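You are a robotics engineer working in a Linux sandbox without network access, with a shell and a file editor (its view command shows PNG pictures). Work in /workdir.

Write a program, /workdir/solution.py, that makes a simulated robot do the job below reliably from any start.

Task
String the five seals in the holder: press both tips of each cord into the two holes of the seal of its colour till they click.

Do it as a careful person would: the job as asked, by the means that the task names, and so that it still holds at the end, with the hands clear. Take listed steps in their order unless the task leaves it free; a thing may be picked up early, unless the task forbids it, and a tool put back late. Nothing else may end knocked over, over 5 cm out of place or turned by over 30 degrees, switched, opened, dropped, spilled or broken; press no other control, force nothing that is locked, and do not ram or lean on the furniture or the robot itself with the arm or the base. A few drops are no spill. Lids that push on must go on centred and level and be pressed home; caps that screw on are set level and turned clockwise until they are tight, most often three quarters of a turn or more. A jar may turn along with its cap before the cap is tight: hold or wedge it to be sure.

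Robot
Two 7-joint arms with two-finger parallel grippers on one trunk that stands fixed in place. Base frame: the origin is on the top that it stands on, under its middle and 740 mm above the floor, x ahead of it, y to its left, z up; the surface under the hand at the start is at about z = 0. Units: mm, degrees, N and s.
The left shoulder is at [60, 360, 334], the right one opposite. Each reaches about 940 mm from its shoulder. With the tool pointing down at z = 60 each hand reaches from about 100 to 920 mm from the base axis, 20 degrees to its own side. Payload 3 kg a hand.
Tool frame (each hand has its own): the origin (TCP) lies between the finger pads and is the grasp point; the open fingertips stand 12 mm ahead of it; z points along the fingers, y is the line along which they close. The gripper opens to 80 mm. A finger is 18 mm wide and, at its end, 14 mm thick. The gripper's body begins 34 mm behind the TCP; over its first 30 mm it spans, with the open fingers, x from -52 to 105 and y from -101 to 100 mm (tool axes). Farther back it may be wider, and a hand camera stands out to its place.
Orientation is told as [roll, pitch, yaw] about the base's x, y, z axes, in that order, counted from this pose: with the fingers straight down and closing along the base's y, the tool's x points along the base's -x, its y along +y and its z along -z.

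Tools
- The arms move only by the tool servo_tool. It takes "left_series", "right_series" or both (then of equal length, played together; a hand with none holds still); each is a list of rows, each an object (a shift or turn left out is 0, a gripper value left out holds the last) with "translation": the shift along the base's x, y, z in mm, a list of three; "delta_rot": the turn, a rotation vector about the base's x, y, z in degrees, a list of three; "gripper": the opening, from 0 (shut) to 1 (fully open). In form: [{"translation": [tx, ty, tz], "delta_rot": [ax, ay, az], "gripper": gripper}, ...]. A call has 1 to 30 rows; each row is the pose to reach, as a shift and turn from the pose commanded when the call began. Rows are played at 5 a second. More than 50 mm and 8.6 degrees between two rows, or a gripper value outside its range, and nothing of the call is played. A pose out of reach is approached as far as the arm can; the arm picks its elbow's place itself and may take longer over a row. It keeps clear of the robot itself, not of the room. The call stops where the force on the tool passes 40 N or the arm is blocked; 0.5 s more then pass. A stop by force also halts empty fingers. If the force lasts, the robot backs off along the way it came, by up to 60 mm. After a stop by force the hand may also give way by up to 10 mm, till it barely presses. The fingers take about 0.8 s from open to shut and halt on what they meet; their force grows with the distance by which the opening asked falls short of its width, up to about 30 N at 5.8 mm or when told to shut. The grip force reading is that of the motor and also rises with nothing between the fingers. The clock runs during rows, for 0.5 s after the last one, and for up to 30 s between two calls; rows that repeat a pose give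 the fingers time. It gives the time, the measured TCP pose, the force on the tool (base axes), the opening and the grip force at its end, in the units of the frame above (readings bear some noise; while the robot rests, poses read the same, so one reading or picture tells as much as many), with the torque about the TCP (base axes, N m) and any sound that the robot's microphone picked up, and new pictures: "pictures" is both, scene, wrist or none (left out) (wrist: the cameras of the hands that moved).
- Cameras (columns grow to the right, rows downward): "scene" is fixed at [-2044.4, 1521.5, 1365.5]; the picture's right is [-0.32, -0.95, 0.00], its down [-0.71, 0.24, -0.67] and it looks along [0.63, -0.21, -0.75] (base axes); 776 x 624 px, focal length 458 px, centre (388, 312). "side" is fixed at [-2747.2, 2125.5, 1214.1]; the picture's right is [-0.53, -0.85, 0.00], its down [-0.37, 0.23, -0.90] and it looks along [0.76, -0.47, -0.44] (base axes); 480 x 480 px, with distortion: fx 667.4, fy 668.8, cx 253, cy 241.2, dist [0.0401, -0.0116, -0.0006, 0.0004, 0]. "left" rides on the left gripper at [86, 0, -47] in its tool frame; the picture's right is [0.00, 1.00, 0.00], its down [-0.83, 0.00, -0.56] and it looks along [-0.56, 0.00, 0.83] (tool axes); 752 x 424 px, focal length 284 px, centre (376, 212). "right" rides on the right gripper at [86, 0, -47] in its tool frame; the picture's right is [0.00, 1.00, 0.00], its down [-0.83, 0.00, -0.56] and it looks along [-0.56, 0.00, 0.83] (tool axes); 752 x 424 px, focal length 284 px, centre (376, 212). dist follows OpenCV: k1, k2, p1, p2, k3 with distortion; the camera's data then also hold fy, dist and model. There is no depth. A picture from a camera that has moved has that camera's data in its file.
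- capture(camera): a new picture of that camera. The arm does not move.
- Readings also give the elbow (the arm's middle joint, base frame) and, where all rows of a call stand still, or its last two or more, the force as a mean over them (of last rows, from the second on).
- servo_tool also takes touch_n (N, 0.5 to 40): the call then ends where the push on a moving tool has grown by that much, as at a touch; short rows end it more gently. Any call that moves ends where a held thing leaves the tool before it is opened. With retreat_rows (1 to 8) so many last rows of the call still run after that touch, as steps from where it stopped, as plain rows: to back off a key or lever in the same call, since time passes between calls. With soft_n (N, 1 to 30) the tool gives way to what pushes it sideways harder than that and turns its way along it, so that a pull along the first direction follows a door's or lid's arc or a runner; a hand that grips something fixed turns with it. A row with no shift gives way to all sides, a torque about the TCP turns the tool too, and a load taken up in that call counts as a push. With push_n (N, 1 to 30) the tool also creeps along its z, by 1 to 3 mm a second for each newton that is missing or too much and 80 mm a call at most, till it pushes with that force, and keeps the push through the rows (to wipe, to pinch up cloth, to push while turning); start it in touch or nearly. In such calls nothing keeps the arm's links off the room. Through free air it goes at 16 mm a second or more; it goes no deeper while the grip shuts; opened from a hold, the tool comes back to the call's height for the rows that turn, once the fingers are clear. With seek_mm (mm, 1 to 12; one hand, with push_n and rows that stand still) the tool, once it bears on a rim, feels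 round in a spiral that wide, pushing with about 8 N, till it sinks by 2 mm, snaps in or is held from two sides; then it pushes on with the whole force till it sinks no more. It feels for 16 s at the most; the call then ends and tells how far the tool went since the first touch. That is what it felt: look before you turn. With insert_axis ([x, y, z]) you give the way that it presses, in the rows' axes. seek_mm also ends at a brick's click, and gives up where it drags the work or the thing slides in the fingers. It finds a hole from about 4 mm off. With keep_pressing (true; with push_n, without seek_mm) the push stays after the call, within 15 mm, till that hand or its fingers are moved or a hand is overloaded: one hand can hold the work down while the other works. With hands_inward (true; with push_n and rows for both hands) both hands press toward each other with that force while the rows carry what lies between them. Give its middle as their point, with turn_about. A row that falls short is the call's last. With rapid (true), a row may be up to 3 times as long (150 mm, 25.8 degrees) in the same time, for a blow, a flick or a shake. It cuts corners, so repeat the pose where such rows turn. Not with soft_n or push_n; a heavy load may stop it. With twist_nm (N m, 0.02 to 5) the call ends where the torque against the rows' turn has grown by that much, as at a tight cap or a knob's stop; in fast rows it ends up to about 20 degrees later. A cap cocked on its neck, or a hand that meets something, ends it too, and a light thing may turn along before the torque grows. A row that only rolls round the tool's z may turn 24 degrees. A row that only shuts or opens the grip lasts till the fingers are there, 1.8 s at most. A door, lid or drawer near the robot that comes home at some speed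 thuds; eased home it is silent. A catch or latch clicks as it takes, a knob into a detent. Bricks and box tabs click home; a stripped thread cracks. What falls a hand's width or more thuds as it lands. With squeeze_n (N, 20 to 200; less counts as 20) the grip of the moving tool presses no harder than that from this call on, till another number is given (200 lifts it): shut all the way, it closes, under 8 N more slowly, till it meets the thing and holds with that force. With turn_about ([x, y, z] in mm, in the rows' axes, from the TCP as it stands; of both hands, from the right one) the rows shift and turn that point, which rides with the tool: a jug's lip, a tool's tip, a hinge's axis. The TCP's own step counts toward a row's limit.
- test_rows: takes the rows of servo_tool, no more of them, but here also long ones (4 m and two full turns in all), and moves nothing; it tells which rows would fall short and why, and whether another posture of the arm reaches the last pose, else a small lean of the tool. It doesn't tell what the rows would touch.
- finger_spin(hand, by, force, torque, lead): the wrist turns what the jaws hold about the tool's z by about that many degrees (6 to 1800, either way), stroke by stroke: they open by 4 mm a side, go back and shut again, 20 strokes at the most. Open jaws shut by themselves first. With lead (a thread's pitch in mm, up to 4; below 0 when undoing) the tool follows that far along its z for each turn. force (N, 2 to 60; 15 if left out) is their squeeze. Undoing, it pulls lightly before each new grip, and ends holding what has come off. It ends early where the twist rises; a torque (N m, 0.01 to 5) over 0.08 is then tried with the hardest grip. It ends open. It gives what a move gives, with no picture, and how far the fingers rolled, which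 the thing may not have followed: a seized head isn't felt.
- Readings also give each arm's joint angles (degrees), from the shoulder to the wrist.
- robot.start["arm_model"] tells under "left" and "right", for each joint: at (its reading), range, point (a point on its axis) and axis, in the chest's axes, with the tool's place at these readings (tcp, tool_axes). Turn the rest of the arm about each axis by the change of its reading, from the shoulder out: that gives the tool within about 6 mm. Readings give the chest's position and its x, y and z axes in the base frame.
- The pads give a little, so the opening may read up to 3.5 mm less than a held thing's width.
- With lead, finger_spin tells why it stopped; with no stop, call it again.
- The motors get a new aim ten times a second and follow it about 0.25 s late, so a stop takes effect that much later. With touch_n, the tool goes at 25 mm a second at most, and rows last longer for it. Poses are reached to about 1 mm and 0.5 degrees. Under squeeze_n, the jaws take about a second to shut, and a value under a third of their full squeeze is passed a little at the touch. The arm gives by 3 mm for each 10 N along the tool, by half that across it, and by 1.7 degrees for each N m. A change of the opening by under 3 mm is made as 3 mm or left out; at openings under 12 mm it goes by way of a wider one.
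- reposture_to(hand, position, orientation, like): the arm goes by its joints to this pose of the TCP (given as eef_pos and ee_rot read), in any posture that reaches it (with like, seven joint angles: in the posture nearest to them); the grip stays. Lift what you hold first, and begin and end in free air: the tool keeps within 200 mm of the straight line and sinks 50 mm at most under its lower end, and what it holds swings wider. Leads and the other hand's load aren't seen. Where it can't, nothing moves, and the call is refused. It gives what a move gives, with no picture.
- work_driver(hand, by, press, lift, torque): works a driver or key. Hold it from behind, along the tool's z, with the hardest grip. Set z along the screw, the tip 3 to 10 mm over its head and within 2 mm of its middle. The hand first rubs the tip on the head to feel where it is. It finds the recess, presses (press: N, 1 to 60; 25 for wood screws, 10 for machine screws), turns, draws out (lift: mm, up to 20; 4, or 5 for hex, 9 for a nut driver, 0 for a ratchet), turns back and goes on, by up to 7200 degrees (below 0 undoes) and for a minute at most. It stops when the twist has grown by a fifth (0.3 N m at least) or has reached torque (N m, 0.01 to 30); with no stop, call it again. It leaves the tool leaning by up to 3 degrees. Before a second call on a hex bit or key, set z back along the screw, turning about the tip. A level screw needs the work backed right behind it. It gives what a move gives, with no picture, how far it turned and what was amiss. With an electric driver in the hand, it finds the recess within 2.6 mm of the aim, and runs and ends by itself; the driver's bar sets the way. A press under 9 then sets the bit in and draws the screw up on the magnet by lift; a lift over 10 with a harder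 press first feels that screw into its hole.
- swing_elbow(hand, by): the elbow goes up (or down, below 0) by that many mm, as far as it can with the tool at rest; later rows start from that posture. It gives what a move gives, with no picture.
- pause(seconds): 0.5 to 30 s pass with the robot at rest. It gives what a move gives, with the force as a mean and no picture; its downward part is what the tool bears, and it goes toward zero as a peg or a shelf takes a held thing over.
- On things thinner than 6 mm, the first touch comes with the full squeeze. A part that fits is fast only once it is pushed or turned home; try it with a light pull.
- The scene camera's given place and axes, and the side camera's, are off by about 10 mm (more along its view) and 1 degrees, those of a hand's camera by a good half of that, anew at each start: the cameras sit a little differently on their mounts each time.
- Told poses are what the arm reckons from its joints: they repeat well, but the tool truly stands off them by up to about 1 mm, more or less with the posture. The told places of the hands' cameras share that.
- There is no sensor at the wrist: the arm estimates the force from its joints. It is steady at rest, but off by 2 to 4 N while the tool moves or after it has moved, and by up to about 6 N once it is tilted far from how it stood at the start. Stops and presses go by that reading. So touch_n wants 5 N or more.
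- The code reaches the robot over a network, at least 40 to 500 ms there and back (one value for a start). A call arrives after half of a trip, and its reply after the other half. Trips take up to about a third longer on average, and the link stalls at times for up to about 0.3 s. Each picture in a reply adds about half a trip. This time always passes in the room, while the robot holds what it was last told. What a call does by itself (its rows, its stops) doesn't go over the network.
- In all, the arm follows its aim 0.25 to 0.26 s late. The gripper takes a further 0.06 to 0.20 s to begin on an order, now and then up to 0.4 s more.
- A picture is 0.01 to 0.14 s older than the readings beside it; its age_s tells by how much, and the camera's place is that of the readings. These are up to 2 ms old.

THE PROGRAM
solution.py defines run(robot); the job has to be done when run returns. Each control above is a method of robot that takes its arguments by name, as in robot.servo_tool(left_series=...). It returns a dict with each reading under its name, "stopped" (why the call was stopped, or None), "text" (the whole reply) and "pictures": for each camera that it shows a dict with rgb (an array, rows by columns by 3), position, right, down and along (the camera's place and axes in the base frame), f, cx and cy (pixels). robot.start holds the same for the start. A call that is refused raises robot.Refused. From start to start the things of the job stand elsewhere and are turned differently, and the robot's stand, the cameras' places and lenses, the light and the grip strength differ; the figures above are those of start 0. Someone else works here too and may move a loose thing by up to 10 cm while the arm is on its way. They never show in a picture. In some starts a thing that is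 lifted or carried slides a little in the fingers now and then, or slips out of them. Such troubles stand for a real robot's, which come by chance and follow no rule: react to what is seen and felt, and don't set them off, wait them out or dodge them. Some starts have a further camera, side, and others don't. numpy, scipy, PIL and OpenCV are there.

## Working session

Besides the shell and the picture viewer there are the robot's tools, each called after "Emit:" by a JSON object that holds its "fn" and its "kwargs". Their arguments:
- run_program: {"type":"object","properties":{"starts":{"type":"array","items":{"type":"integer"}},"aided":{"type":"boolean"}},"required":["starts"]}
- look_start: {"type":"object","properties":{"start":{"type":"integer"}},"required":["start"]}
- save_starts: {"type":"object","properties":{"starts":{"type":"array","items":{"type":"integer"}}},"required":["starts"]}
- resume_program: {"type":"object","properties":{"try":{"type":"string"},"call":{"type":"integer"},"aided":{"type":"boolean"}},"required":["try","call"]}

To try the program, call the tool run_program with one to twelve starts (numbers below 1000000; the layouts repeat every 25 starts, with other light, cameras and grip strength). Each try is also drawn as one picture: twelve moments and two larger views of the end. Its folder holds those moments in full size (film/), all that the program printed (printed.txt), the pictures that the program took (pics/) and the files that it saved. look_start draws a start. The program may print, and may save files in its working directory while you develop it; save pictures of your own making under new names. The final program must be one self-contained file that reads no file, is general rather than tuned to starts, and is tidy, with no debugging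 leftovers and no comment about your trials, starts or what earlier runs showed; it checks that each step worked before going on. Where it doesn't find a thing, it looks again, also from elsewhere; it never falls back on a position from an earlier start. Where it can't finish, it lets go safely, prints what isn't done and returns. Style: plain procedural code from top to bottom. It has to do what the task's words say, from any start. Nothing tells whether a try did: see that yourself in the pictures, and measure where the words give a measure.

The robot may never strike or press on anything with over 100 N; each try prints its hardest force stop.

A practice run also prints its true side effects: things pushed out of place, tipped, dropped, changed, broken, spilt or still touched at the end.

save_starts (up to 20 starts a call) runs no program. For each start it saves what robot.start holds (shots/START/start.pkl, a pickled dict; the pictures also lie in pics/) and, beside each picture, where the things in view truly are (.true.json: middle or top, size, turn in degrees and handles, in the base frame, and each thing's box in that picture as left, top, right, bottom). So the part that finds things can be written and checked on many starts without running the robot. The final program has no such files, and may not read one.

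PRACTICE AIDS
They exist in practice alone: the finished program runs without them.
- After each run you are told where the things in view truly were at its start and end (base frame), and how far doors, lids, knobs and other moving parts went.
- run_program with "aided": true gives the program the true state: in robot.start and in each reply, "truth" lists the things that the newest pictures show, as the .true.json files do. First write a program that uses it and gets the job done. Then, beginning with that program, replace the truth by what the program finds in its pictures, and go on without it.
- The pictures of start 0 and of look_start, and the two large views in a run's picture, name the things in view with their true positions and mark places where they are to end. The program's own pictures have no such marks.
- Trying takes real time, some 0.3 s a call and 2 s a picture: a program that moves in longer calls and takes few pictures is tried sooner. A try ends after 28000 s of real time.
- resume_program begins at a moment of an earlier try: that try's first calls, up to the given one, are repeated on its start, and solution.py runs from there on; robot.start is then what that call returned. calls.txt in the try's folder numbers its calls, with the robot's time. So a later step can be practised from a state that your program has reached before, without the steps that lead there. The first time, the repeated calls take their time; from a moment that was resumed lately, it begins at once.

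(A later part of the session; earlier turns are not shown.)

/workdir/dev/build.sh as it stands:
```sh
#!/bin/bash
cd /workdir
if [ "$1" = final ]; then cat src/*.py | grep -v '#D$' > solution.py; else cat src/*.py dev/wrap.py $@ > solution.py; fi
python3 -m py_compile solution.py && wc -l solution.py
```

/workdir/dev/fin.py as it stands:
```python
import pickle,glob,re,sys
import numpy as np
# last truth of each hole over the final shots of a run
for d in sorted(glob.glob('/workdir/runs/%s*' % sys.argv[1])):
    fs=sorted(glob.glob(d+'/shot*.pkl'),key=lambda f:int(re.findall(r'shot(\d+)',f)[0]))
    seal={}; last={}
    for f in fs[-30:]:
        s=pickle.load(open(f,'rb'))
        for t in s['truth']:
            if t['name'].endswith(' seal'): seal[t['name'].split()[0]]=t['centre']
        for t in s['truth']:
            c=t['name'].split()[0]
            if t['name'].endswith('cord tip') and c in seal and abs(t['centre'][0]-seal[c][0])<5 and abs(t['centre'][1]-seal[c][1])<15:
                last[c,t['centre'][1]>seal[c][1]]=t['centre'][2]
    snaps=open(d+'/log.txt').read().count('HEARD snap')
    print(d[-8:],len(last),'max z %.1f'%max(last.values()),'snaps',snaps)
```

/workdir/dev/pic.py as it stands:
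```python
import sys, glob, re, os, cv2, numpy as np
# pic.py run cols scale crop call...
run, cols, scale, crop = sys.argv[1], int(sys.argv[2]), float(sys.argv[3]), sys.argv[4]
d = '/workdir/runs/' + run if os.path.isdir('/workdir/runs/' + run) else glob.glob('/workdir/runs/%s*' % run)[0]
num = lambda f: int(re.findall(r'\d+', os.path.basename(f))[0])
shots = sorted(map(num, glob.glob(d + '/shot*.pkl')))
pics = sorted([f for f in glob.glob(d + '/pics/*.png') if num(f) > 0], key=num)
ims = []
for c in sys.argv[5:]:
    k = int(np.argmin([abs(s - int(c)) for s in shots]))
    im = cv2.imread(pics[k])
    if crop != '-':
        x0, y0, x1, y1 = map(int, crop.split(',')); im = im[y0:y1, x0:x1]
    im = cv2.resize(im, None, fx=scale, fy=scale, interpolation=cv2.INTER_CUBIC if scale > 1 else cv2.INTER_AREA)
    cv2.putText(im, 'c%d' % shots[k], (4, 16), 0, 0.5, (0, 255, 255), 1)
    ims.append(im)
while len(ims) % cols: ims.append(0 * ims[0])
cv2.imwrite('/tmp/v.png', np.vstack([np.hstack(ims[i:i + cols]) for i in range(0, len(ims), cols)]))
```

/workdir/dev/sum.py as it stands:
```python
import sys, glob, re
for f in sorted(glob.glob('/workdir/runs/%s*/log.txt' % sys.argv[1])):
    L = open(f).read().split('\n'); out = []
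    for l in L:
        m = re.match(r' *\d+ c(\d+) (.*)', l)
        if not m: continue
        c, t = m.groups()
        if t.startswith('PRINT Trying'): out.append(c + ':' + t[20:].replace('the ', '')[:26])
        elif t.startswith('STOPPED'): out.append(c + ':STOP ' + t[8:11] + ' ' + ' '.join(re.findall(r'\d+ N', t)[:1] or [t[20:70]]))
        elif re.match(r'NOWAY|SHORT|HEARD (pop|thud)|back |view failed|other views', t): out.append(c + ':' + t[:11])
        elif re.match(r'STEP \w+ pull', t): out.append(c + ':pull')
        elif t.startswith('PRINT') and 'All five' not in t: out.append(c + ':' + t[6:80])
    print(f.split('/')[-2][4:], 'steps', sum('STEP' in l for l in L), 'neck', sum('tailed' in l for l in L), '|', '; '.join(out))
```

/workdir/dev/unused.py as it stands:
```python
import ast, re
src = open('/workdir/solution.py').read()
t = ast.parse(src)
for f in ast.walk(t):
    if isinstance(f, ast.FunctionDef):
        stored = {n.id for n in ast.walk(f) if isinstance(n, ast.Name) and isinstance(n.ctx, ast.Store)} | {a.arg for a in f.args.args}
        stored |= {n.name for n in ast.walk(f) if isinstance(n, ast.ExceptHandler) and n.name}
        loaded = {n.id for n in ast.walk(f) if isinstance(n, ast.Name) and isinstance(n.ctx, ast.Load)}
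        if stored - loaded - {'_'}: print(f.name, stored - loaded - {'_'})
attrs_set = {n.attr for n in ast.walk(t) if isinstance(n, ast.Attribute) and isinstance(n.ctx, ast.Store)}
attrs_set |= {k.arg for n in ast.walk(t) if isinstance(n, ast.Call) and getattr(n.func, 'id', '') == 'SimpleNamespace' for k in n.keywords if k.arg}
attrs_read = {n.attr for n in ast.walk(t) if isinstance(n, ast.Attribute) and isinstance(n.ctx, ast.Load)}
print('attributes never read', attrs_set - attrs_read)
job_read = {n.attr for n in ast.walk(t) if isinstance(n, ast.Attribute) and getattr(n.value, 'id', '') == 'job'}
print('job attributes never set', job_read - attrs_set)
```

Emit:
{"fn": "run_program", "kwargs": {"starts": [800,801,803,805,807,808,809,811,813,816,820,823], "aided": true}}

```text
start 800: the program ran to its end; ended at 1227 s after 970 calls; force stops 0; side effects: none; picture: runs/032_start800/film.png
truly, at the start (base frame, mm): red cord middle [119.0, -59.0, 2.0]; red cord tip middle [189.0, -42.0, 4.0], turned -92.0 degrees; red cord tip middle [187.0, -81.0, 4.0], turned -92.0 degrees; gold cord middle [60.0, 148.0, 2.0]; gold cord tip middle [129.0, 165.0, 4.0], turned -92.0 degrees; gold cord tip middle [128.0, 126.0, 4.0], turned -92.0 degrees; blue cord middle [66.0, -152.0, 2.0]; blue cord tip middle [123.0, -110.0, 4.0], turned -70.0 degrees; blue cord tip middle [137.0, -146.0, 4.0], turned -70.0 degrees; green cord middle [134.0, 118.0, 2.0]; green cord tip middle [206.0, 138.0, 4.0], turned -104.0 degrees; green cord tip middle [196.0, 101.0, 4.0], turned -106.0 degrees; white cord middle [138.0, 62.0, 2.0]; white cord tip middle [209.0, 67.0, 4.0], turned -102.0 degrees; white cord tip middle [201.0, 29.0, 4.0], turned -102.0 degrees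; seal chart middle [434.0, -86.0, 89.0], turned -72.0 degrees
truly, at the end (base frame, mm): red cord middle [240.0, 180.0, 68.0]; red cord tip middle [271.0, 201.0, 60.0], turned 144.0 degrees; red cord tip middle [271.0, 180.0, 60.0], turned 19.0 degrees; gold cord middle [248.0, 84.0, 59.0]; gold cord tip middle [271.0, 121.0, 60.0], turned 69.0 degrees; gold cord tip middle [271.0, 100.0, 60.0], turned 24.0 degrees; blue cord middle [235.0, 37.0, 64.0]; blue cord tip middle [271.0, 19.0, 60.0], turned 123.0 degrees; blue cord tip middle [271.0, 40.0, 60.0], turned 168.0 degrees; green cord middle [272.0, -37.0, 66.0]; green cord tip middle [271.0, -40.0, 60.0], turned -70.0 degrees; green cord tip middle [271.0, -60.0, 60.0], turned -64.0 degrees; white cord middle [258.0, -95.0, 68.0]; white cord tip middle [271.0, -141.0, 60.0], turned -62.0 degrees; white cord tip middle [271.0, -120.0, 60.0], turned -109.0 degrees; green cord cone middle [556.0, -470.0, 84.0], turned -90.0 degrees
All five seals are strung.

start 801: the program ran to its end; ended at 1431 s after 1118 calls; force stops 0; side effects: none; picture: runs/032_start801/film.png
truly, at the start (base frame, mm): seal chart middle [487.0, 49.0, 89.0], turned -66.0 degrees; green cord cone middle [556.0, -570.0, 84.0], turned -90.0 degrees; white cord cone middle [506.0, -690.0, 84.0], turned -90.0 degrees; gold seal middle [271.0, 10.0, 31.0], turned -90.0 degrees; blue seal middle [271.0, -70.0, 31.0], turned -90.0 degrees
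truly, at the end (base frame, mm): red cord middle [244.0, 78.0, 62.0]; red cord tip middle [271.0, 100.0, 60.0], turned 123.0 degrees; red cord tip middle [271.0, 79.0, 60.0], turned 169.0 degrees; gold cord middle [248.0, 12.0, 60.0]; gold cord tip middle [271.0, 21.0, 60.0], turned -161.0 degrees; gold cord tip middle [271.0, 0.0, 60.0], turned 154.0 degrees; blue cord middle [237.0, -59.0, 61.0]; blue cord tip middle [271.0, -59.0, 60.0], turned -162.0 degrees; blue cord tip middle [271.0, -80.0, 60.0], turned -118.0 degrees; green cord middle [236.0, -157.0, 65.0]; green cord tip middle [271.0, -161.0, 60.0], turned 62.0 degrees; green cord tip middle [271.0, -139.0, 60.0], turned -32.0 degrees; white cord middle [249.0, -251.0, 61.0]; white cord tip middle [271.0, -240.0, 60.0], turned -117.0 degrees; white cord tip middle [271.0, -219.0, 60.0], turned 17.0 degrees; green cord cone middle [556.0, -570.0, 84.0], turned -90.0 degrees
All five seals are strung.

start 803: the program ran to its end; ended at 1846 s after 1064 calls; force stops 0; side effects: none; picture: runs/032_start803/film.png
truly, at the start (base frame, mm): seal chart middle [443.0, 132.0, 89.0], turned -84.0 degrees; box of seals middle [516.0, 600.0, 50.0], turned -85.0 degrees; red seal middle [271.0, 190.0, 31.0], turned -90.0 degrees; white seal middle [271.0, -130.0, 31.0], turned -90.0 degrees; green seal middle [271.0, -50.0, 31.0], turned -90.0 degrees; green cord cone middle [556.0, -470.0, 84.0], turned -90.0 degrees
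truly, at the end (base frame, mm): red cord middle [237.0, 197.0, 64.0]; red cord tip middle [271.0, 200.0, 60.0], turned 80.0 degrees; red cord tip middle [271.0, 179.0, 60.0], turned -57.0 degrees; gold cord middle [249.0, 138.0, 63.0]; gold cord tip middle [271.0, 120.0, 60.0], turned -25.0 degrees; blue cord middle [268.0, 64.0, 69.0]; blue cord tip middle [271.0, 19.0, 61.0], turned -106.0 degrees; green cord middle [279.0, -13.0, 63.0]; green cord tip middle [271.0, -61.0, 60.0], turned -116.0 degrees; green cord tip middle [271.0, -40.0, 60.0], turned 107.0 degrees; white cord middle [255.0, -102.0, 56.0]; white cord tip middle [271.0, -141.0, 60.0], turned 14.0 degrees; white cord tip middle [271.0, -120.0, 60.0], turned -162.0 degrees; green cord cone middle [556.0, -470.0, 84.0], turned -90.0 degrees; white cord cone middle [506.0, -590.0, 84.0], turned -90.0 degrees; box of seals middle [516.0, 600.0, 50.0], turned -85.0 degrees
All five seals are strung.

start 805: the program ran to its end; ended at 1282 s after 1042 calls; force stops 0; side effects: none; picture: runs/032_start805/film.png
truly, at the start (base frame, mm): seal chart middle [463.0, 23.0, 89.0], turned -117.0 degrees; red seal middle [271.0, 190.0, 31.0], turned -90.0 degrees; box of seals middle [516.0, 600.0, 50.0], turned -85.0 degrees; gold seal middle [271.0, 110.0, 31.0], turned -90.0 degrees; green seal middle [271.0, -50.0, 31.0], turned -90.0 degrees; white seal middle [271.0, -130.0, 31.0], turned -90.0 degrees; blue seal middle [271.0, 30.0, 31.0], turned -90.0 degrees
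truly, at the end (base frame, mm): red cord middle [242.0, 186.0, 64.0]; red cord tip middle [271.0, 179.0, 60.0], turned 163.0 degrees; red cord tip middle [271.0, 200.0, 60.0], turned -29.0 degrees; gold cord middle [262.0, 141.0, 67.0]; gold cord tip middle [271.0, 100.0, 60.0], turned 124.0 degrees; gold cord tip middle [271.0, 121.0, 60.0], turned -63.0 degrees; blue cord middle [295.0, 9.0, 61.0]; blue cord tip middle [271.0, 41.0, 60.0], turned 114.0 degrees; blue cord tip middle [271.0, 20.0, 61.0], turned -125.0 degrees; green cord middle [265.0, -82.0, 60.0]; green cord tip middle [271.0, -60.0, 60.0], turned 64.0 degrees; green cord tip middle [271.0, -39.0, 60.0], turned 62.0 degrees; white cord middle [298.0, -116.0, 58.0]; white cord tip middle [271.0, -119.0, 60.0], turned 109.0 degrees; white cord tip middle [271.0, -140.0, 60.0], turned -22.0 degrees; green cord cone middle [556.0, -470.0, 84.0], turned -90.0 degrees
All five seals are strung.

start 807: the program ran to its end; ended at 1658 s after 1086 calls; force stops 0; side effects: none; picture: runs/032_start807/film.png
truly, at the start (base frame, mm): green cord cone middle [556.0, -570.0, 84.0], turned -90.0 degrees; white cord cone middle [506.0, -690.0, 84.0], turned -90.0 degrees; seal chart middle [406.0, 22.0, 89.0], turned -83.0 degrees; blue seal middle [271.0, -70.0, 31.0], turned -90.0 degrees; gold seal middle [271.0, 10.0, 31.0], turned -90.0 degrees; green seal middle [271.0, -150.0, 31.0], turned -90.0 degrees
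truly, at the end (base frame, mm): red cord middle [245.0, 64.0, 61.0]; red cord tip middle [271.0, 101.0, 60.0], turned -55.0 degrees; red cord tip middle [271.0, 80.0, 60.0], turned -85.0 degrees; gold cord middle [245.0, 26.0, 55.0]; gold cord tip middle [271.0, 20.0, 60.0], turned 110.0 degrees; gold cord tip middle [271.0, -1.0, 60.0], turned -24.0 degrees; blue cord middle [267.0, -34.0, 67.0]; blue cord tip middle [271.0, -60.0, 60.0], turned 102.0 degrees; blue cord tip middle [272.0, -81.0, 60.0], turned 64.0 degrees; green cord middle [239.0, -139.0, 60.0]; green cord tip middle [271.0, -140.0, 60.0], turned 175.0 degrees; green cord tip middle [271.0, -161.0, 60.0], turned -5.0 degrees; white cord middle [246.0, -216.0, 67.0]; white cord tip middle [271.0, -219.0, 60.0], turned -155.0 degrees; white cord tip middle [271.0, -241.0, 60.0], turned -11.0 degrees; green cord cone middle [556.0, -570.0, 84.0], turned -90.0 degrees
All five seals are strung.

start 808: the program ran to its end; ended at 1216 s after 972 calls; force stops 0; side effects: none; picture: runs/032_start808/film.png
truly, at the start (base frame, mm): box of seals middle [516.0, 600.0, 50.0], turned -85.0 degrees; seal chart middle [408.0, 84.0, 89.0], turned -93.0 degrees; white seal middle [271.0, -130.0, 31.0], turned -90.0 degrees; green seal middle [271.0, -50.0, 31.0], turned -90.0 degrees; red seal middle [271.0, 190.0, 31.0], turned -90.0 degrees; blue seal middle [271.0, 30.0, 31.0], turned -90.0 degrees; gold seal middle [271.0, 110.0, 31.0], turned -90.0 degrees
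truly, at the end (base frame, mm): red cord middle [285.0, 222.0, 66.0]; red cord tip middle [271.0, 179.0, 60.0], turned 160.0 degrees; red cord tip middle [271.0, 200.0, 60.0], turned 160.0 degrees; gold cord middle [295.0, 95.0, 57.0]; gold cord tip middle [271.0, 100.0, 60.0], turned 108.0 degrees; gold cord tip middle [271.0, 121.0, 60.0], turned 116.0 degrees; blue cord middle [251.0, 1.0, 58.0]; blue cord tip middle [271.0, 20.0, 60.0], turned -71.0 degrees; blue cord tip middle [271.0, 41.0, 60.0], turned 154.0 degrees; green cord middle [243.0, -34.0, 50.0]; green cord tip middle [271.0, -61.0, 60.0], turned -79.0 degrees; green cord tip middle [271.0, -40.0, 60.0], turned -168.0 degrees; white cord middle [265.0, -158.0, 53.0]; white cord tip middle [271.0, -140.0, 60.0], turned -63.0 degrees; white cord tip middle [271.0, -119.0, 60.0], turned 149.0 degrees; green cord cone middle [556.0, -470.0, 84.0], turned -90.0 degrees
All five seals are strung.

start 809: the program ran to its end; ended at 1355 s after 1087 calls; force stops 0; side effects: none; picture: runs/032_start809/film.png
truly, at the start (base frame, mm): seal chart middle [489.0, -19.0, 89.0], turned -86.0 degrees; box of seals middle [516.0, 600.0, 50.0], turned -85.0 degrees; green cord cone middle [556.0, -470.0, 84.0], turned -90.0 degrees; white seal middle [271.0, -130.0, 31.0], turned -90.0 degrees; green seal middle [271.0, -50.0, 31.0], turned -90.0 degrees
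truly, at the end (base frame, mm): red cord middle [248.0, 166.0, 67.0]; red cord tip middle [271.0, 180.0, 60.0], turned -27.0 degrees; red cord tip middle [271.0, 201.0, 60.0], turned 10.0 degrees; gold cord middle [257.0, 142.0, 62.0]; gold cord tip middle [272.0, 121.0, 60.0], turned -104.0 degrees; blue cord middle [296.0, 16.0, 64.0]; blue cord tip middle [271.0, 20.0, 60.0], turned -56.0 degrees; green cord middle [247.0, -34.0, 61.0]; green cord tip middle [271.0, -40.0, 60.0], turned 17.0 degrees; green cord tip middle [271.0, -61.0, 60.0], turned -27.0 degrees; white cord middle [249.0, -107.0, 56.0]; white cord tip middle [271.0, -119.0, 60.0], turned 17.0 degrees; white cord tip middle [271.0, -140.0, 60.0], turned -122.0 degrees; green cord cone middle [556.0, -470.0, 84.0], turned -90.0 degrees; white cord cone middle [506.0, -590.0, 84.0], turned -90.0 degrees; box of seals middle [516.0, 600.0, 50.0], turned -85.0 degrees
All five seals are strung.

start 811: the program ran to its end; ended at 1255 s after 1010 calls; force stops 0; side effects: none; picture: runs/032_start811/film.png
truly, at the start (base frame, mm): seal chart middle [443.0, 32.0, 89.0], turned -76.0 degrees; green cord cone middle [556.0, -470.0, 84.0], turned -90.0 degrees; box of seals middle [516.0, 600.0, 50.0], turned -85.0 degrees
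truly, at the end (base frame, mm): red cord middle [238.0, 200.0, 66.0]; red cord tip middle [271.0, 201.0, 60.0], turned -139.0 degrees; red cord tip middle [271.0, 180.0, 60.0], turned 99.0 degrees; gold cord middle [240.0, 108.0, 68.0]; gold cord tip middle [271.0, 100.0, 60.0], turned 39.0 degrees; blue cord middle [301.0, 40.0, 70.0]; blue cord tip middle [271.0, 20.0, 60.0], turned -64.0 degrees; blue cord tip middle [271.0, 41.0, 60.0], turned 117.0 degrees; green cord middle [273.0, -15.0, 68.0]; green cord tip middle [272.0, -60.0, 60.0], turned -55.0 degrees; green cord tip middle [271.0, -39.0, 60.0], turned 171.0 degrees; white cord middle [248.0, -102.0, 62.0]; white cord tip middle [271.0, -119.0, 60.0], turned 18.0 degrees; white cord tip middle [271.0, -140.0, 60.0], turned 108.0 degrees; green cord cone middle [556.0, -470.0, 84.0], turned -90.0 degrees; white cord cone middle [506.0, -590.0, 84.0], turned -90.0 degrees
All five seals are strung.

start 813: the program ran to its end; ended at 1375 s after 1040 calls; force stops 0; side effects: none; picture: runs/032_start813/film.png
truly, at the start (base frame, mm): seal chart middle [481.0, 14.0, 89.0], turned -114.0 degrees; green cord cone middle [556.0, -470.0, 84.0], turned -90.0 degrees; box of seals middle [516.0, 600.0, 50.0], turned -85.0 degrees; white seal middle [271.0, -130.0, 31.0], turned -90.0 degrees; green seal middle [271.0, -50.0, 31.0], turned -90.0 degrees
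truly, at the end (base frame, mm): red cord middle [235.0, 195.0, 63.0]; red cord tip middle [271.0, 180.0, 60.0], turned 18.0 degrees; red cord tip middle [271.0, 201.0, 60.0], turned 10.0 degrees; gold cord middle [235.0, 116.0, 63.0]; gold cord tip middle [271.0, 120.0, 60.0], turned 26.0 degrees; gold cord tip middle [271.0, 99.0, 60.0], turned -107.0 degrees; blue cord middle [271.0, 35.0, 65.0]; blue cord tip middle [271.0, 19.0, 60.0], turned 65.0 degrees; blue cord tip middle [271.0, 40.0, 60.0], turned 161.0 degrees; green cord middle [234.0, -51.0, 60.0]; green cord tip middle [271.0, -40.0, 60.0], turned -73.0 degrees; green cord tip middle [271.0, -61.0, 60.0], turned -160.0 degrees; white cord middle [261.0, -97.0, 69.0]; white cord tip middle [271.0, -120.0, 60.0], turned 155.0 degrees; white cord tip middle [271.0, -141.0, 60.0], turned -17.0 degrees; green cord cone middle [556.0, -470.0, 84.0], turned -90.0 degrees
All five seals are strung.

start 816: the program ran to its end; ended at 1342 s after 1057 calls; force stops 1, the hardest at 40 N; side effects: none; picture: runs/032_start816/film.png
truly, at the start (base frame, mm): seal chart middle [483.0, -58.0, 89.0], turned -111.0 degrees; green cord cone middle [556.0, -570.0, 84.0], turned -90.0 degrees; blue seal middle [271.0, -70.0, 31.0], turned -90.0 degrees; white cord cone middle [506.0, -690.0, 84.0], turned -90.0 degrees; green seal middle [271.0, -150.0, 31.0], turned -90.0 degrees; white seal middle [271.0, -230.0, 31.0], turned -90.0 degrees
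truly, at the end (base frame, mm): red cord middle [245.0, 78.0, 56.0]; red cord tip middle [271.0, 79.0, 60.0], turned -28.0 degrees; red cord tip middle [271.0, 100.0, 60.0], turned 62.0 degrees; gold cord middle [286.0, 40.0, 54.0]; gold cord tip middle [271.0, -1.0, 60.0], turned -153.0 degrees; gold cord tip middle [271.0, 20.0, 60.0], turned 62.0 degrees; blue cord middle [293.0, -50.0, 63.0]; blue cord tip middle [271.0, -59.0, 60.0], turned 56.0 degrees; blue cord tip middle [271.0, -80.0, 60.0], turned 33.0 degrees; green cord middle [251.0, -119.0, 64.0]; green cord tip middle [271.0, -139.0, 60.0], turned -70.0 degrees; green cord tip middle [271.0, -160.0, 60.0], turned -163.0 degrees; white cord middle [248.0, -254.0, 63.0]; white cord tip middle [271.0, -241.0, 60.0], turned -10.0 degrees; white cord tip middle [271.0, -220.0, 60.0], turned -153.0 degrees; green cord cone middle [556.0, -570.0, 84.0], turned -90.0 degrees
All five seals are strung.

start 820: the program ran to its end; ended at 1226 s after 970 calls; force stops 0; side effects: none; picture: runs/032_start820/film.png
truly, at the start (base frame, mm): seal chart middle [483.0, 83.0, 89.0], turned -109.0 degrees; box of seals middle [516.0, 600.0, 50.0], turned -85.0 degrees; green cord cone middle [556.0, -470.0, 84.0], turned -90.0 degrees; white seal middle [271.0, -130.0, 31.0], turned -90.0 degrees; blue seal middle [271.0, 30.0, 31.0], turned -90.0 degrees; green seal middle [271.0, -50.0, 31.0], turned -90.0 degrees
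truly, at the end (base frame, mm): red cord middle [237.0, 198.0, 67.0]; red cord tip middle [272.0, 180.0, 60.0], turned 60.0 degrees; red cord tip middle [271.0, 201.0, 60.0], turned -35.0 degrees; gold cord middle [260.0, 141.0, 55.0]; gold cord tip middle [271.0, 99.0, 60.0], turned 63.0 degrees; gold cord tip middle [270.0, 120.0, 61.0], turned 107.0 degrees; blue cord middle [249.0, 59.0, 63.0]; blue cord tip middle [271.0, 41.0, 60.0], turned -73.0 degrees; blue cord tip middle [271.0, 20.0, 60.0], turned -122.0 degrees; green cord middle [253.0, -73.0, 64.0]; green cord tip middle [271.0, -60.0, 60.0], turned -73.0 degrees; green cord tip middle [271.0, -39.0, 60.0], turned 56.0 degrees; white cord middle [277.0, -94.0, 68.0]; white cord tip middle [271.0, -141.0, 60.0], turned -108.0 degrees; white cord tip middle [271.0, -120.0, 60.0], turned -107.0 degrees; green cord cone middle [556.0, -470.0, 84.0], turned -90.0 degrees
All five seals are strung.

start 823: the program ran to its end; ended at 1651 s after 1001 calls; force stops 0; side effects: none; picture: runs/032_start823/film.png
truly, at the start (base frame, mm): seal chart middle [452.0, 47.0, 89.0], turned -116.0 degrees; box of seals middle [516.0, 650.0, 50.0], turned -85.0 degrees; green seal middle [271.0, 0.0, 31.0], turned -90.0 degrees; white seal middle [271.0, -80.0, 31.0], turned -90.0 degrees; gold seal middle [271.0, 160.0, 31.0], turned -90.0 degrees; red seal middle [271.0, 240.0, 31.0], turned -90.0 degrees
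truly, at the end (base frame, mm): red cord middle [249.0, 267.0, 65.0]; red cord tip middle [271.0, 230.0, 60.0], turned -153.0 degrees; red cord tip middle [271.0, 251.0, 60.0], turned -107.0 degrees; gold cord middle [248.0, 177.0, 60.0]; gold cord tip middle [271.0, 149.0, 60.0], turned 170.0 degrees; gold cord tip middle [271.0, 170.0, 60.0], turned -62.0 degrees; blue cord middle [257.0, 45.0, 67.0]; blue cord tip middle [271.0, 91.0, 60.0], turned -155.0 degrees; blue cord tip middle [271.0, 70.0, 60.0], turned 18.0 degrees; green cord middle [235.0, 6.0, 61.0]; green cord tip middle [271.0, 11.0, 60.0], turned -163.0 degrees; green cord tip middle [271.0, -10.0, 60.0], turned -139.0 degrees; white cord middle [273.0, -117.0, 65.0]; white cord tip middle [271.0, -70.0, 60.0], turned 56.0 degrees; white cord tip middle [271.0, -91.0, 60.0], turned -79.0 degrees; white cord cone middle [506.0, -540.0, 84.0], turned -90.0 degrees
All five seals are strung.
```

```bash
cd /workdir && cp -r src /tmp/src032 && python3 dev/sum.py 032 2>&1 | cut -c1-220 | tail -60; echo; for d in runs/032_*; do echo $d tails $(grep -c ' tail ' $d/log.txt) $(grep -h 'gripped' $d/log.txt | grep -o 'gap [-0-9.]*' | awk '{printf "%s ", $2}'); done
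```

```text
start800 steps 22 neck 0 | 
start801 steps 28 neck 0 | 
start803 steps 27 neck 0 | 
start805 steps 25 neck 0 | 70:other views
start807 steps 26 neck 0 | 445:NOWAY right; 445:arm finds no way to its ne; 498:other views; 508:fingers missed red tip.
start808 steps 23 neck 0 | 
start809 steps 25 neck 0 | 
start811 steps 24 neck 0 | 80:SHORT row 2; 80:hand fell short of its aim; 83:SHORT row 2; 620:other views
start813 steps 25 neck 0 | 
start816 steps 23 neck 1 | 447:HEARD pop; 482:STOP ser 40 N; 504:a gold tip is not in its h
start820 steps 23 neck 0 | 72:other views
start823 steps 24 neck 0 | 

runs/032_start800 tails 0 0.40 0.20 0.70 0.60 0.20 0.20 0.50 0.50
runs/032_start801 tails 0 0.60 0.20 0.60 0.70 1.60 0.30 0.10 0.00 0.70
runs/032_start803 tails 0 0.20 0.20 0.60 -0.10 0.20 0.40 0.10 -0.00 0.30
runs/032_start805 tails 0 0.70 0.60 0.70 -0.10 0.70 0.40 0.50 0.70
runs/032_start807 tails 0 0.50 -0.10 0.50 0.70 0.50 0.20 0.50 0.30 0.70 0.20
runs/032_start808 tails 0 0.40 0.30 -0.10 0.70 0.30 0.20 -0.10 0.20
runs/032_start809 tails 0 0.60 0.70 0.00 0.20 0.20 0.40 0.10 0.10 0.60
runs/032_start811 tails 0 0.70 0.70 -0.20 0.30 0.40 -0.20 0.60 0.60 -0.10
runs/032_start813 tails 0 0.20 0.10 0.20 -0.10 0.50 0.10 0.60 0.10
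runs/032_start816 tails 1 0.60 0.00 0.10 0.10 0.30 0.60 0.20 0.20 0.20
runs/032_start820 tails 0 0.00 0.70 0.10 0.20 0.60 0.30 0.30
runs/032_start823 tails 0 0.50 0.60 -0.10 0.60 0.50 0.70 0.20 0.10
```

```bash
cd /workdir && python3 dev/fin.py 032 2>&1 | cut -c1-200 | tail -30; cat runs/032_*/printed.txt | sort | uniq -c
```

```text
start800 10 max z 60.0 snaps 10
start801 8 max z 60.0 snaps 10
start803 10 max z 61.0 snaps 10
start805 8 max z 61.0 snaps 10
start807 10 max z 60.0 snaps 10
start808 10 max z 60.0 snaps 10
start809 10 max z 60.0 snaps 10
start811 8 max z 60.0 snaps 10
start813 8 max z 60.0 snaps 10
start816 8 max z 60.0 snaps 11
start820 10 max z 61.0 snaps 10
start823 8 max z 60.0 snaps 10
     12 All five seals are strung.
```

```bash
cd /workdir && awk '$1+0>=395 && $1+0<=510' runs/032_start816/log.txt | cut -c1-230 | head -50; echo ----; awk '$1+0>=60 && $1+0<=95' runs/032_start811/log.txt | cut -c1-230 | head -30; echo ----; awk '$1+0>=430 && $1+0<=520' runs/032_start807/log.txt | cut -c1-230 | head -30
```

```text
 402 c283 held 0.0 0.25 brass 1.00 T-me [0.7 0.5 0.5] yaw -69.0 tilt 1
 405 c286 holes [ 270.4 -150.5   54.2] 0.0 [[271.0, -150.0, 31.0]]
 405 c286 above 0 0 [ 270.4 -140.    54.2] T-me [0.5 0.7 0.2] yaw -70.0 tilt 1
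 411 c293 probe 3  3.8:2 3.2:4 1.9:7 1.5:9 0.5:11 0.2:12
 413 c297 HEARD snap
 414 c297 pushed True d[0.2 0. ] f[1. 2.]  6.1:17 5.2:19 3.9:18 2.3:18
 422 c302 drawn 81
 431 c308 open oo oo oo -- oo
 431 c308 survey 0 re(126,129,180)(117,89,180) go(130,-30,180)(163,101,70) bl(91,-195,-10)(85,-234,-10) wh(181,-154,10)(130,-130,180)
 431 c308 choices [('red', 0, 30), ('gold', 6.4, 0), ('blue', 13.5, 0), ('white', 12.0, 30)]
 431 c308 STEP gold move right [163.1 101.6   4. ] (-15, 180, 0) 5.0
 431 c308 views [ 47.  -17.1   0. ] [0. 0. 0.] [68.2 60.3] 21
 447 c317 fit [161.9 100.7   2.7] 66 2 T-me [ 2.1 -0.7  1.3] yaw -23.0 tilt 90
 453 c321 gripped 1.7 [-0.7  0.8  1.9] 6.8 
 454 c322 lay [117.9   9.6   4. ] -180 0.0 0.0 False
 473 c334 open oo oo oo -- oo
 473 c334 survey 0 go(129,-30,180)(116,9,180)
 473 c334 STEP gold press right [116.   9.   4.] (45, 0, 0) 0
 475 c335 views [ 0. 75.  0.] [0. 0. 0.] [38.3 15.2] 25
 482 c341 fit [117.8   9.9   2.7] 179 1 T-me [0.2 0.1 1.3] yaw 89.0 tilt 90
 492 c350 gripped -0.5 gap 0.00 [-0.3  0.7 -0.5] 6.8  1.5:0 0.3:0 0.4:0 0.3:0 -0.5:1
 494 c353 held 0.25 0.75 brass 1.00 T-me [0.4 0.1 1.2] yaw 91.0 tilt 91
 494 c353 press 1 -40 48
 505 c362 held 0.0 0.0 brass 1.00 T-me [1.5 0.2 0.6] yaw 167.0 tilt 1
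 508 c365 holes [269.9   9.6  54.2] 0.0 [[271.0, 10.0, 31.0]]
 508 c365 above 0 0 [269.9  20.1  54.2] T-me [1.6 0.6 0.7] yaw 167.0 tilt 1
----
  60 c40 fit [175.4  43.3   4.2] -24 1 T-me [ 1.6 -0.3 -0.2] yaw -114.0 tilt 90
  66 c44 gripped 0.9 [-0.2 -0.3  1. ] 6.5 
  68 c45 lay [106.  -90.4   4. ] -180 0.0 270.0 False
  70 c46 REFUSED reposture_to it found no way there; nothing right [74.0, -20.0, -5.0, 164.0, -37.0, 8.0, 84.0] [81.0, -20.0, -22.0, 160.0, -96.0, -8.0, 59.0]
  82 c55 top 273
  91 c61 open oo oo oo oo oo
  91 c61 survey 0 wh(106,-90,180)(140,39,0)
  91 c61 STEP white move right [140.  39.   4.] (0, 0, 0) 6.0
  95 c62 views [ 0. 50.  0.] [0. 0. 0.] [52.7 47.9] 21
----
 439 c277 open oo -o oo oo o-
 439 c277 survey 0 wh(131,-120,180)
 439 c277 choices [('white', 0, 30), ('red', 6.6, 38), ('gold', 0, 30), ('blue', 15.1, 0), ('green', 20.3, 16)]
 439 c277 STEP blue move left [ 115.6 -217.5    4. ] (-15, 180, -45) 14.1
 449 c280 views [-43.3  25.    0. ] [12.5 21.7  0. ] [31.6 54.7] 20
 461 c288 fit [ 115.  -216.7    4.2] -33 2 T-me [-0.  -0.3 -0.2] yaw -125.0 tilt 90
 468 c292 gripped 1.4 [-1.1 -0.3  1.5] 6.6 
 470 c293 lay [118.8 -70.4   4. ] -180 0.0 355.0 False
 487 c303 top 356
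 498 c309 open oo -o oo oo o-
 498 c309 survey 0 bl(212,8,100)(118,-70,180)
 498 c309 STEP blue move left [118. -70.   4.] (0, 180, 0) 6.2
 502 c310 views [ -0. -50.   0.] [0. 0. 0.] [47.4 33.5] 20
 511 c317 fit [119.2 -70.1   3.5] -180 3 T-me [-1.2  0.1  0.5] yaw 90.0 tilt 90
 517 c321 gripped 0.7 [0.1 0.1 0.7] 6.6 
 519 c322 lay [131.8 -40.3   4. ] -180 0.0 270.0 False
```

```bash
cd /workdir && sed -n 436,452p runs/032_start816/calls.txt | cut -c1-200; ls runs/032_start816/pics | grep png | awk -F_ '$1>=405 && $1<=500' | tr '\n' ' '
```

```text
436 594.1 s reposture_to
437 595.2 s pause
438 595.3 s capture
439 596.6 s servo_tool
440 597.7 s pause
441 597.8 s capture
442 599.2 s servo_tool
443 600.3 s pause
444 600.4 s capture
445 601.3 s servo_tool
446 602.0 s servo_tool
447 602.9 s servo_tool
448 603.6 s servo_tool
449 604.4 s servo_tool
450 605.2 s servo_tool
451 606.0 s servo_tool
452 606.8 s servo_tool
407_right.png 410_right.png 432_right.png 436_right.png 440_right.png 443_right.png 462_right.png 466_right.png 469_right.png 480_right.png 486_right.png 489_right.png 492_right.png 
```

```bash
cd /workdir; f(){ awk -v a=$2 -v b=$3 '{c=substr($2,2)+0} c>=a && c<=b' runs/032_start$1/log.txt | cut -c1-200; }; f 816 405 510; echo ----; f 811 62 90; echo ----; f 807 490 512
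```

```text
 568 c415 open oo o- oo -- oo
 568 c415 survey 0 go(128,59,180)
 568 c415 STEP gold press right [128.  59.   4.] (45, 0, 0) 0
 570 c416 views [ 0. 75.  0.] [0. 0. 0.] [38.3 15.2] 25
 576 c422 fit [130.   60.4   2.7] -180 1 T-me [ 1.  -0.4  1.3] yaw 90.0 tilt 90
 584 c429 gripped -0.4 gap 0.10 [-0.1 -0.  -0. ] 6.8  1.5:1 0.7:2 -0.4:1
 586 c432 held -0.75 0.5 brass 0.93 T-me [ 0.3 -0.1  0.5] yaw 90.0 tilt 90
 586 c432 press 0 -40 48
 597 c441 held 0.5 0.5 brass 1.00 T-me [-0.2  1.4  0.5] yaw -153.0 tilt 1
 600 c444 holes [269.9   9.6  54.2] 0.2 [[271.0, 10.0, 31.0]]
 600 c444 above 0 0 [269.8  -1.   54.2] T-me [-0.5  2.   0.1] yaw -153.0 tilt 1
 602 c447 HEARD pop
 605 c450 probe -1  4.0:-1 1.9:-0 1.0:-0 0.9:2 0.2:4
 613 c460 pushed False d[0.1 0. ] f[ 1. -2.]  6.4:8 6.2:12 5.9:15 4.2:15 3.9:18 3.6:19 1.4:19 0.4:19 0.4:20 0.1:22
 626 c472 tail 0 -12 [0.  0.7 5.8]  10.1:-1 9.7:0 9.4:4 T-me [-0.8  2.   5.3] yaw -153.0 tilt 7 0.4
 634 c482 STOPPED servo_tool stopped in row 1 (right hand): the force on the tool passed its limit at 40 N (the reading [89.3, 10.1, -26.7, 153.1, 15.7, 18.2, -79.6] [270.0, -2.6, 86.6] [0.0, 2.5, 1.6
 634 c482 HEARD snap
 636 c484 tailed True d[ 0.2 -1.6] f[0. 2.]  9.7:3 9.2:8 9.3:11 9.1:14 9.0:18 8.3:19 8.1:23 7.9:25 7.3:29 4.4:2 T-me [-0.8  1.   0.3] yaw -153.0 tilt 4 0.4
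 643 c489 drawn 74
 648 c494 open oo -X oo -- oo
 648 c494 survey 0 re(126,128,180)(117,88,-170) bl(85,-235,-10)(91,-196,-10) wh(181,-155,10)(130,-130,180)
 663 c504 gaps gold right 22 133 2 [([0.54, 0.42], '[  1.3 -19.9   0.3]'), ([1.11, 0.69], '[1.2 1.  0.3]')]
 663 c504 PRINT Trying again: a gold tip is not in its hole.
 670 c508 open oo -o oo -- oo
 670 c508 survey 0 go(260,41,150)
 670 c508 STEP gold move right [260.5  41.8  34. ] (-15, 180, 0) 4.2
 673 c509 views [-12.9  48.3  30. ] [25.  43.3  0. ] [17.7 17. ] 20
----
  95 c62 views [ 0. 50.  0.] [0. 0. 0.] [52.7 47.9] 21
 106 c70 fit [136.8  39.2   4.7] -4 1 T-me [ 3.2 -1.2 -0.7] yaw -94.0 tilt 90
 111 c74 gripped 1.0 [-0.2 -0.4  1.1] 6.5 
 113 c75 lay [ 145.2 -190.4    4. ] -130 1.1 0.0 False
 117 c77 REFUSED reposture_to it found no way there; nothing right [12.0, 4.0, 69.0, 170.0, 70.0, 2.0, -70.0] [12.0, 19.0, 67.0, 166.0, 108.0, -18.0, -82.0]
 120 c80 SHORT row 2 (row 2: joint 4 at its end (1 is at the shoulder); short by 7.0 mm and 0.0 degrees)
 121 c80 PRINT Trying again: the hand fell short of its aim.
 121 c80 lay [ 145.2 -190.4    4. ] -130 2.8 0 False
 124 c83 SHORT row 2 (row 2: joint 4 at its end (1 is at the shoulder); short by 7.0 mm and 0.0 degrees)
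----
 805 c498 other views
 811 c502 fit [ 166.1 -148.1    9.5] -144 6 T-me [ 7.9  6.1 -5.5] yaw -51.0 tilt 93
 824 c508 gripped 7.5 [-0.3  0.5  7.7] 0.0 
 824 c508 PRINT Trying again: the fingers missed the red tip.
```

```bash
cd /workdir && python3 dev/pic.py 032_start816 3 0.7 - 436 440 443 462 466 469 480 486 489; ls -la /tmp/v.png
```

```text
-rw-r--r-- 1 agent agent 1692942 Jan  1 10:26 /tmp/v.png
```

View /tmp/v.png

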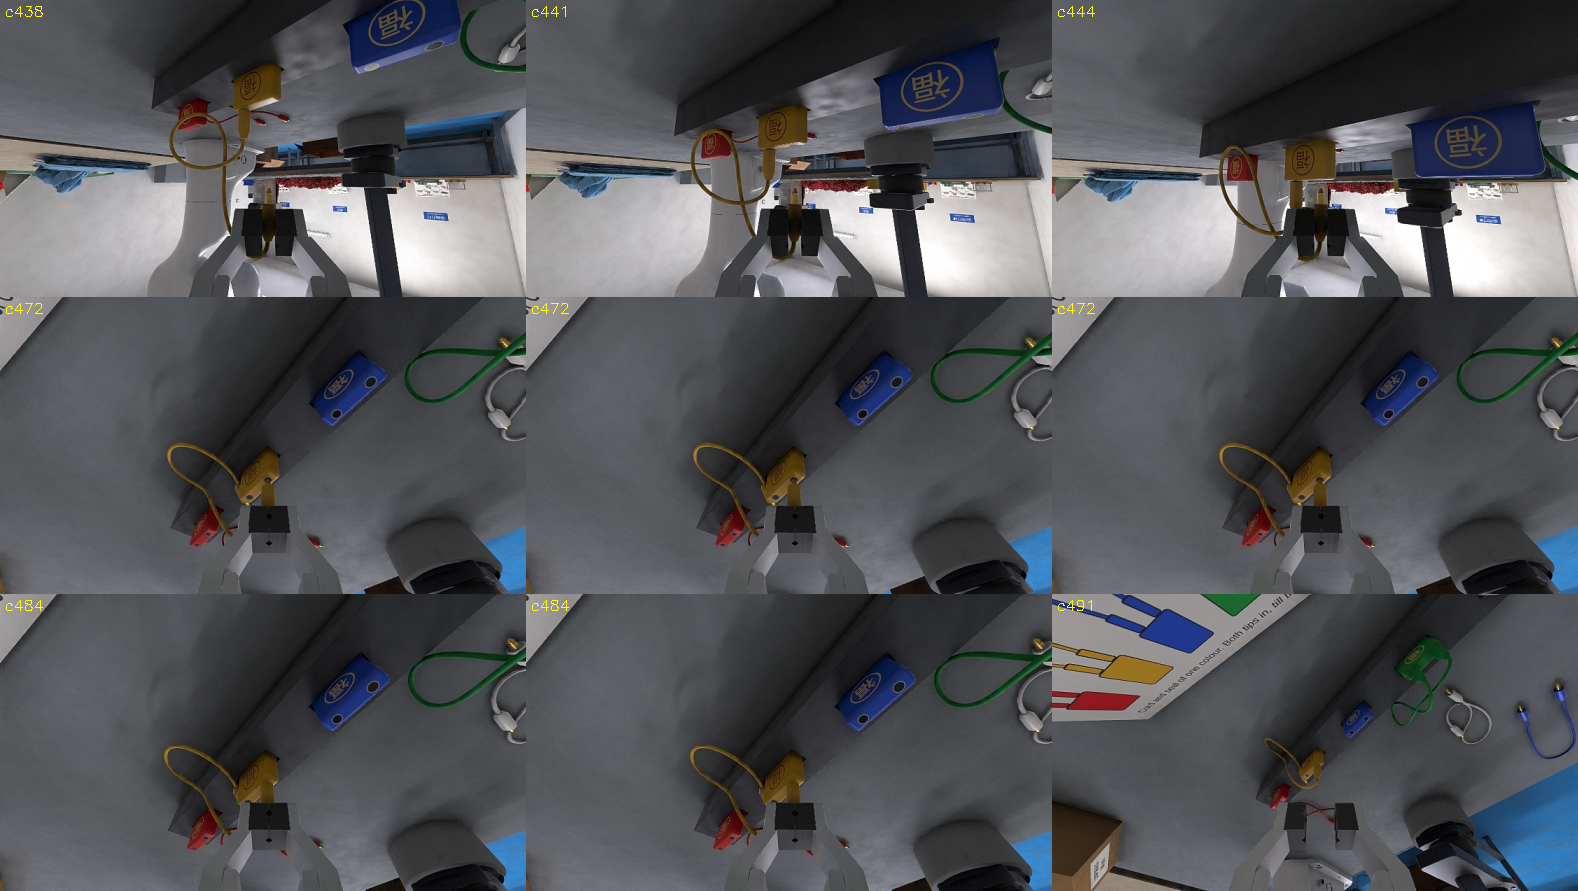

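```bash
cd /workdir && dev/build.sh final && python3 dev/unused.py; awk 'length>120' solution.py | wc -l; grep -nE '#D|truth|log\(|open\(|pickle|import os' solution.py | grep -v 'np.log' | head; cp solution.py /tmp/final_b.py; md5sum solution.py
```

```text
1956 solution.py
attributes never read set()
job attributes never set set()
0
81580950941a6c5ed580656a85a0843b  solution.py
```

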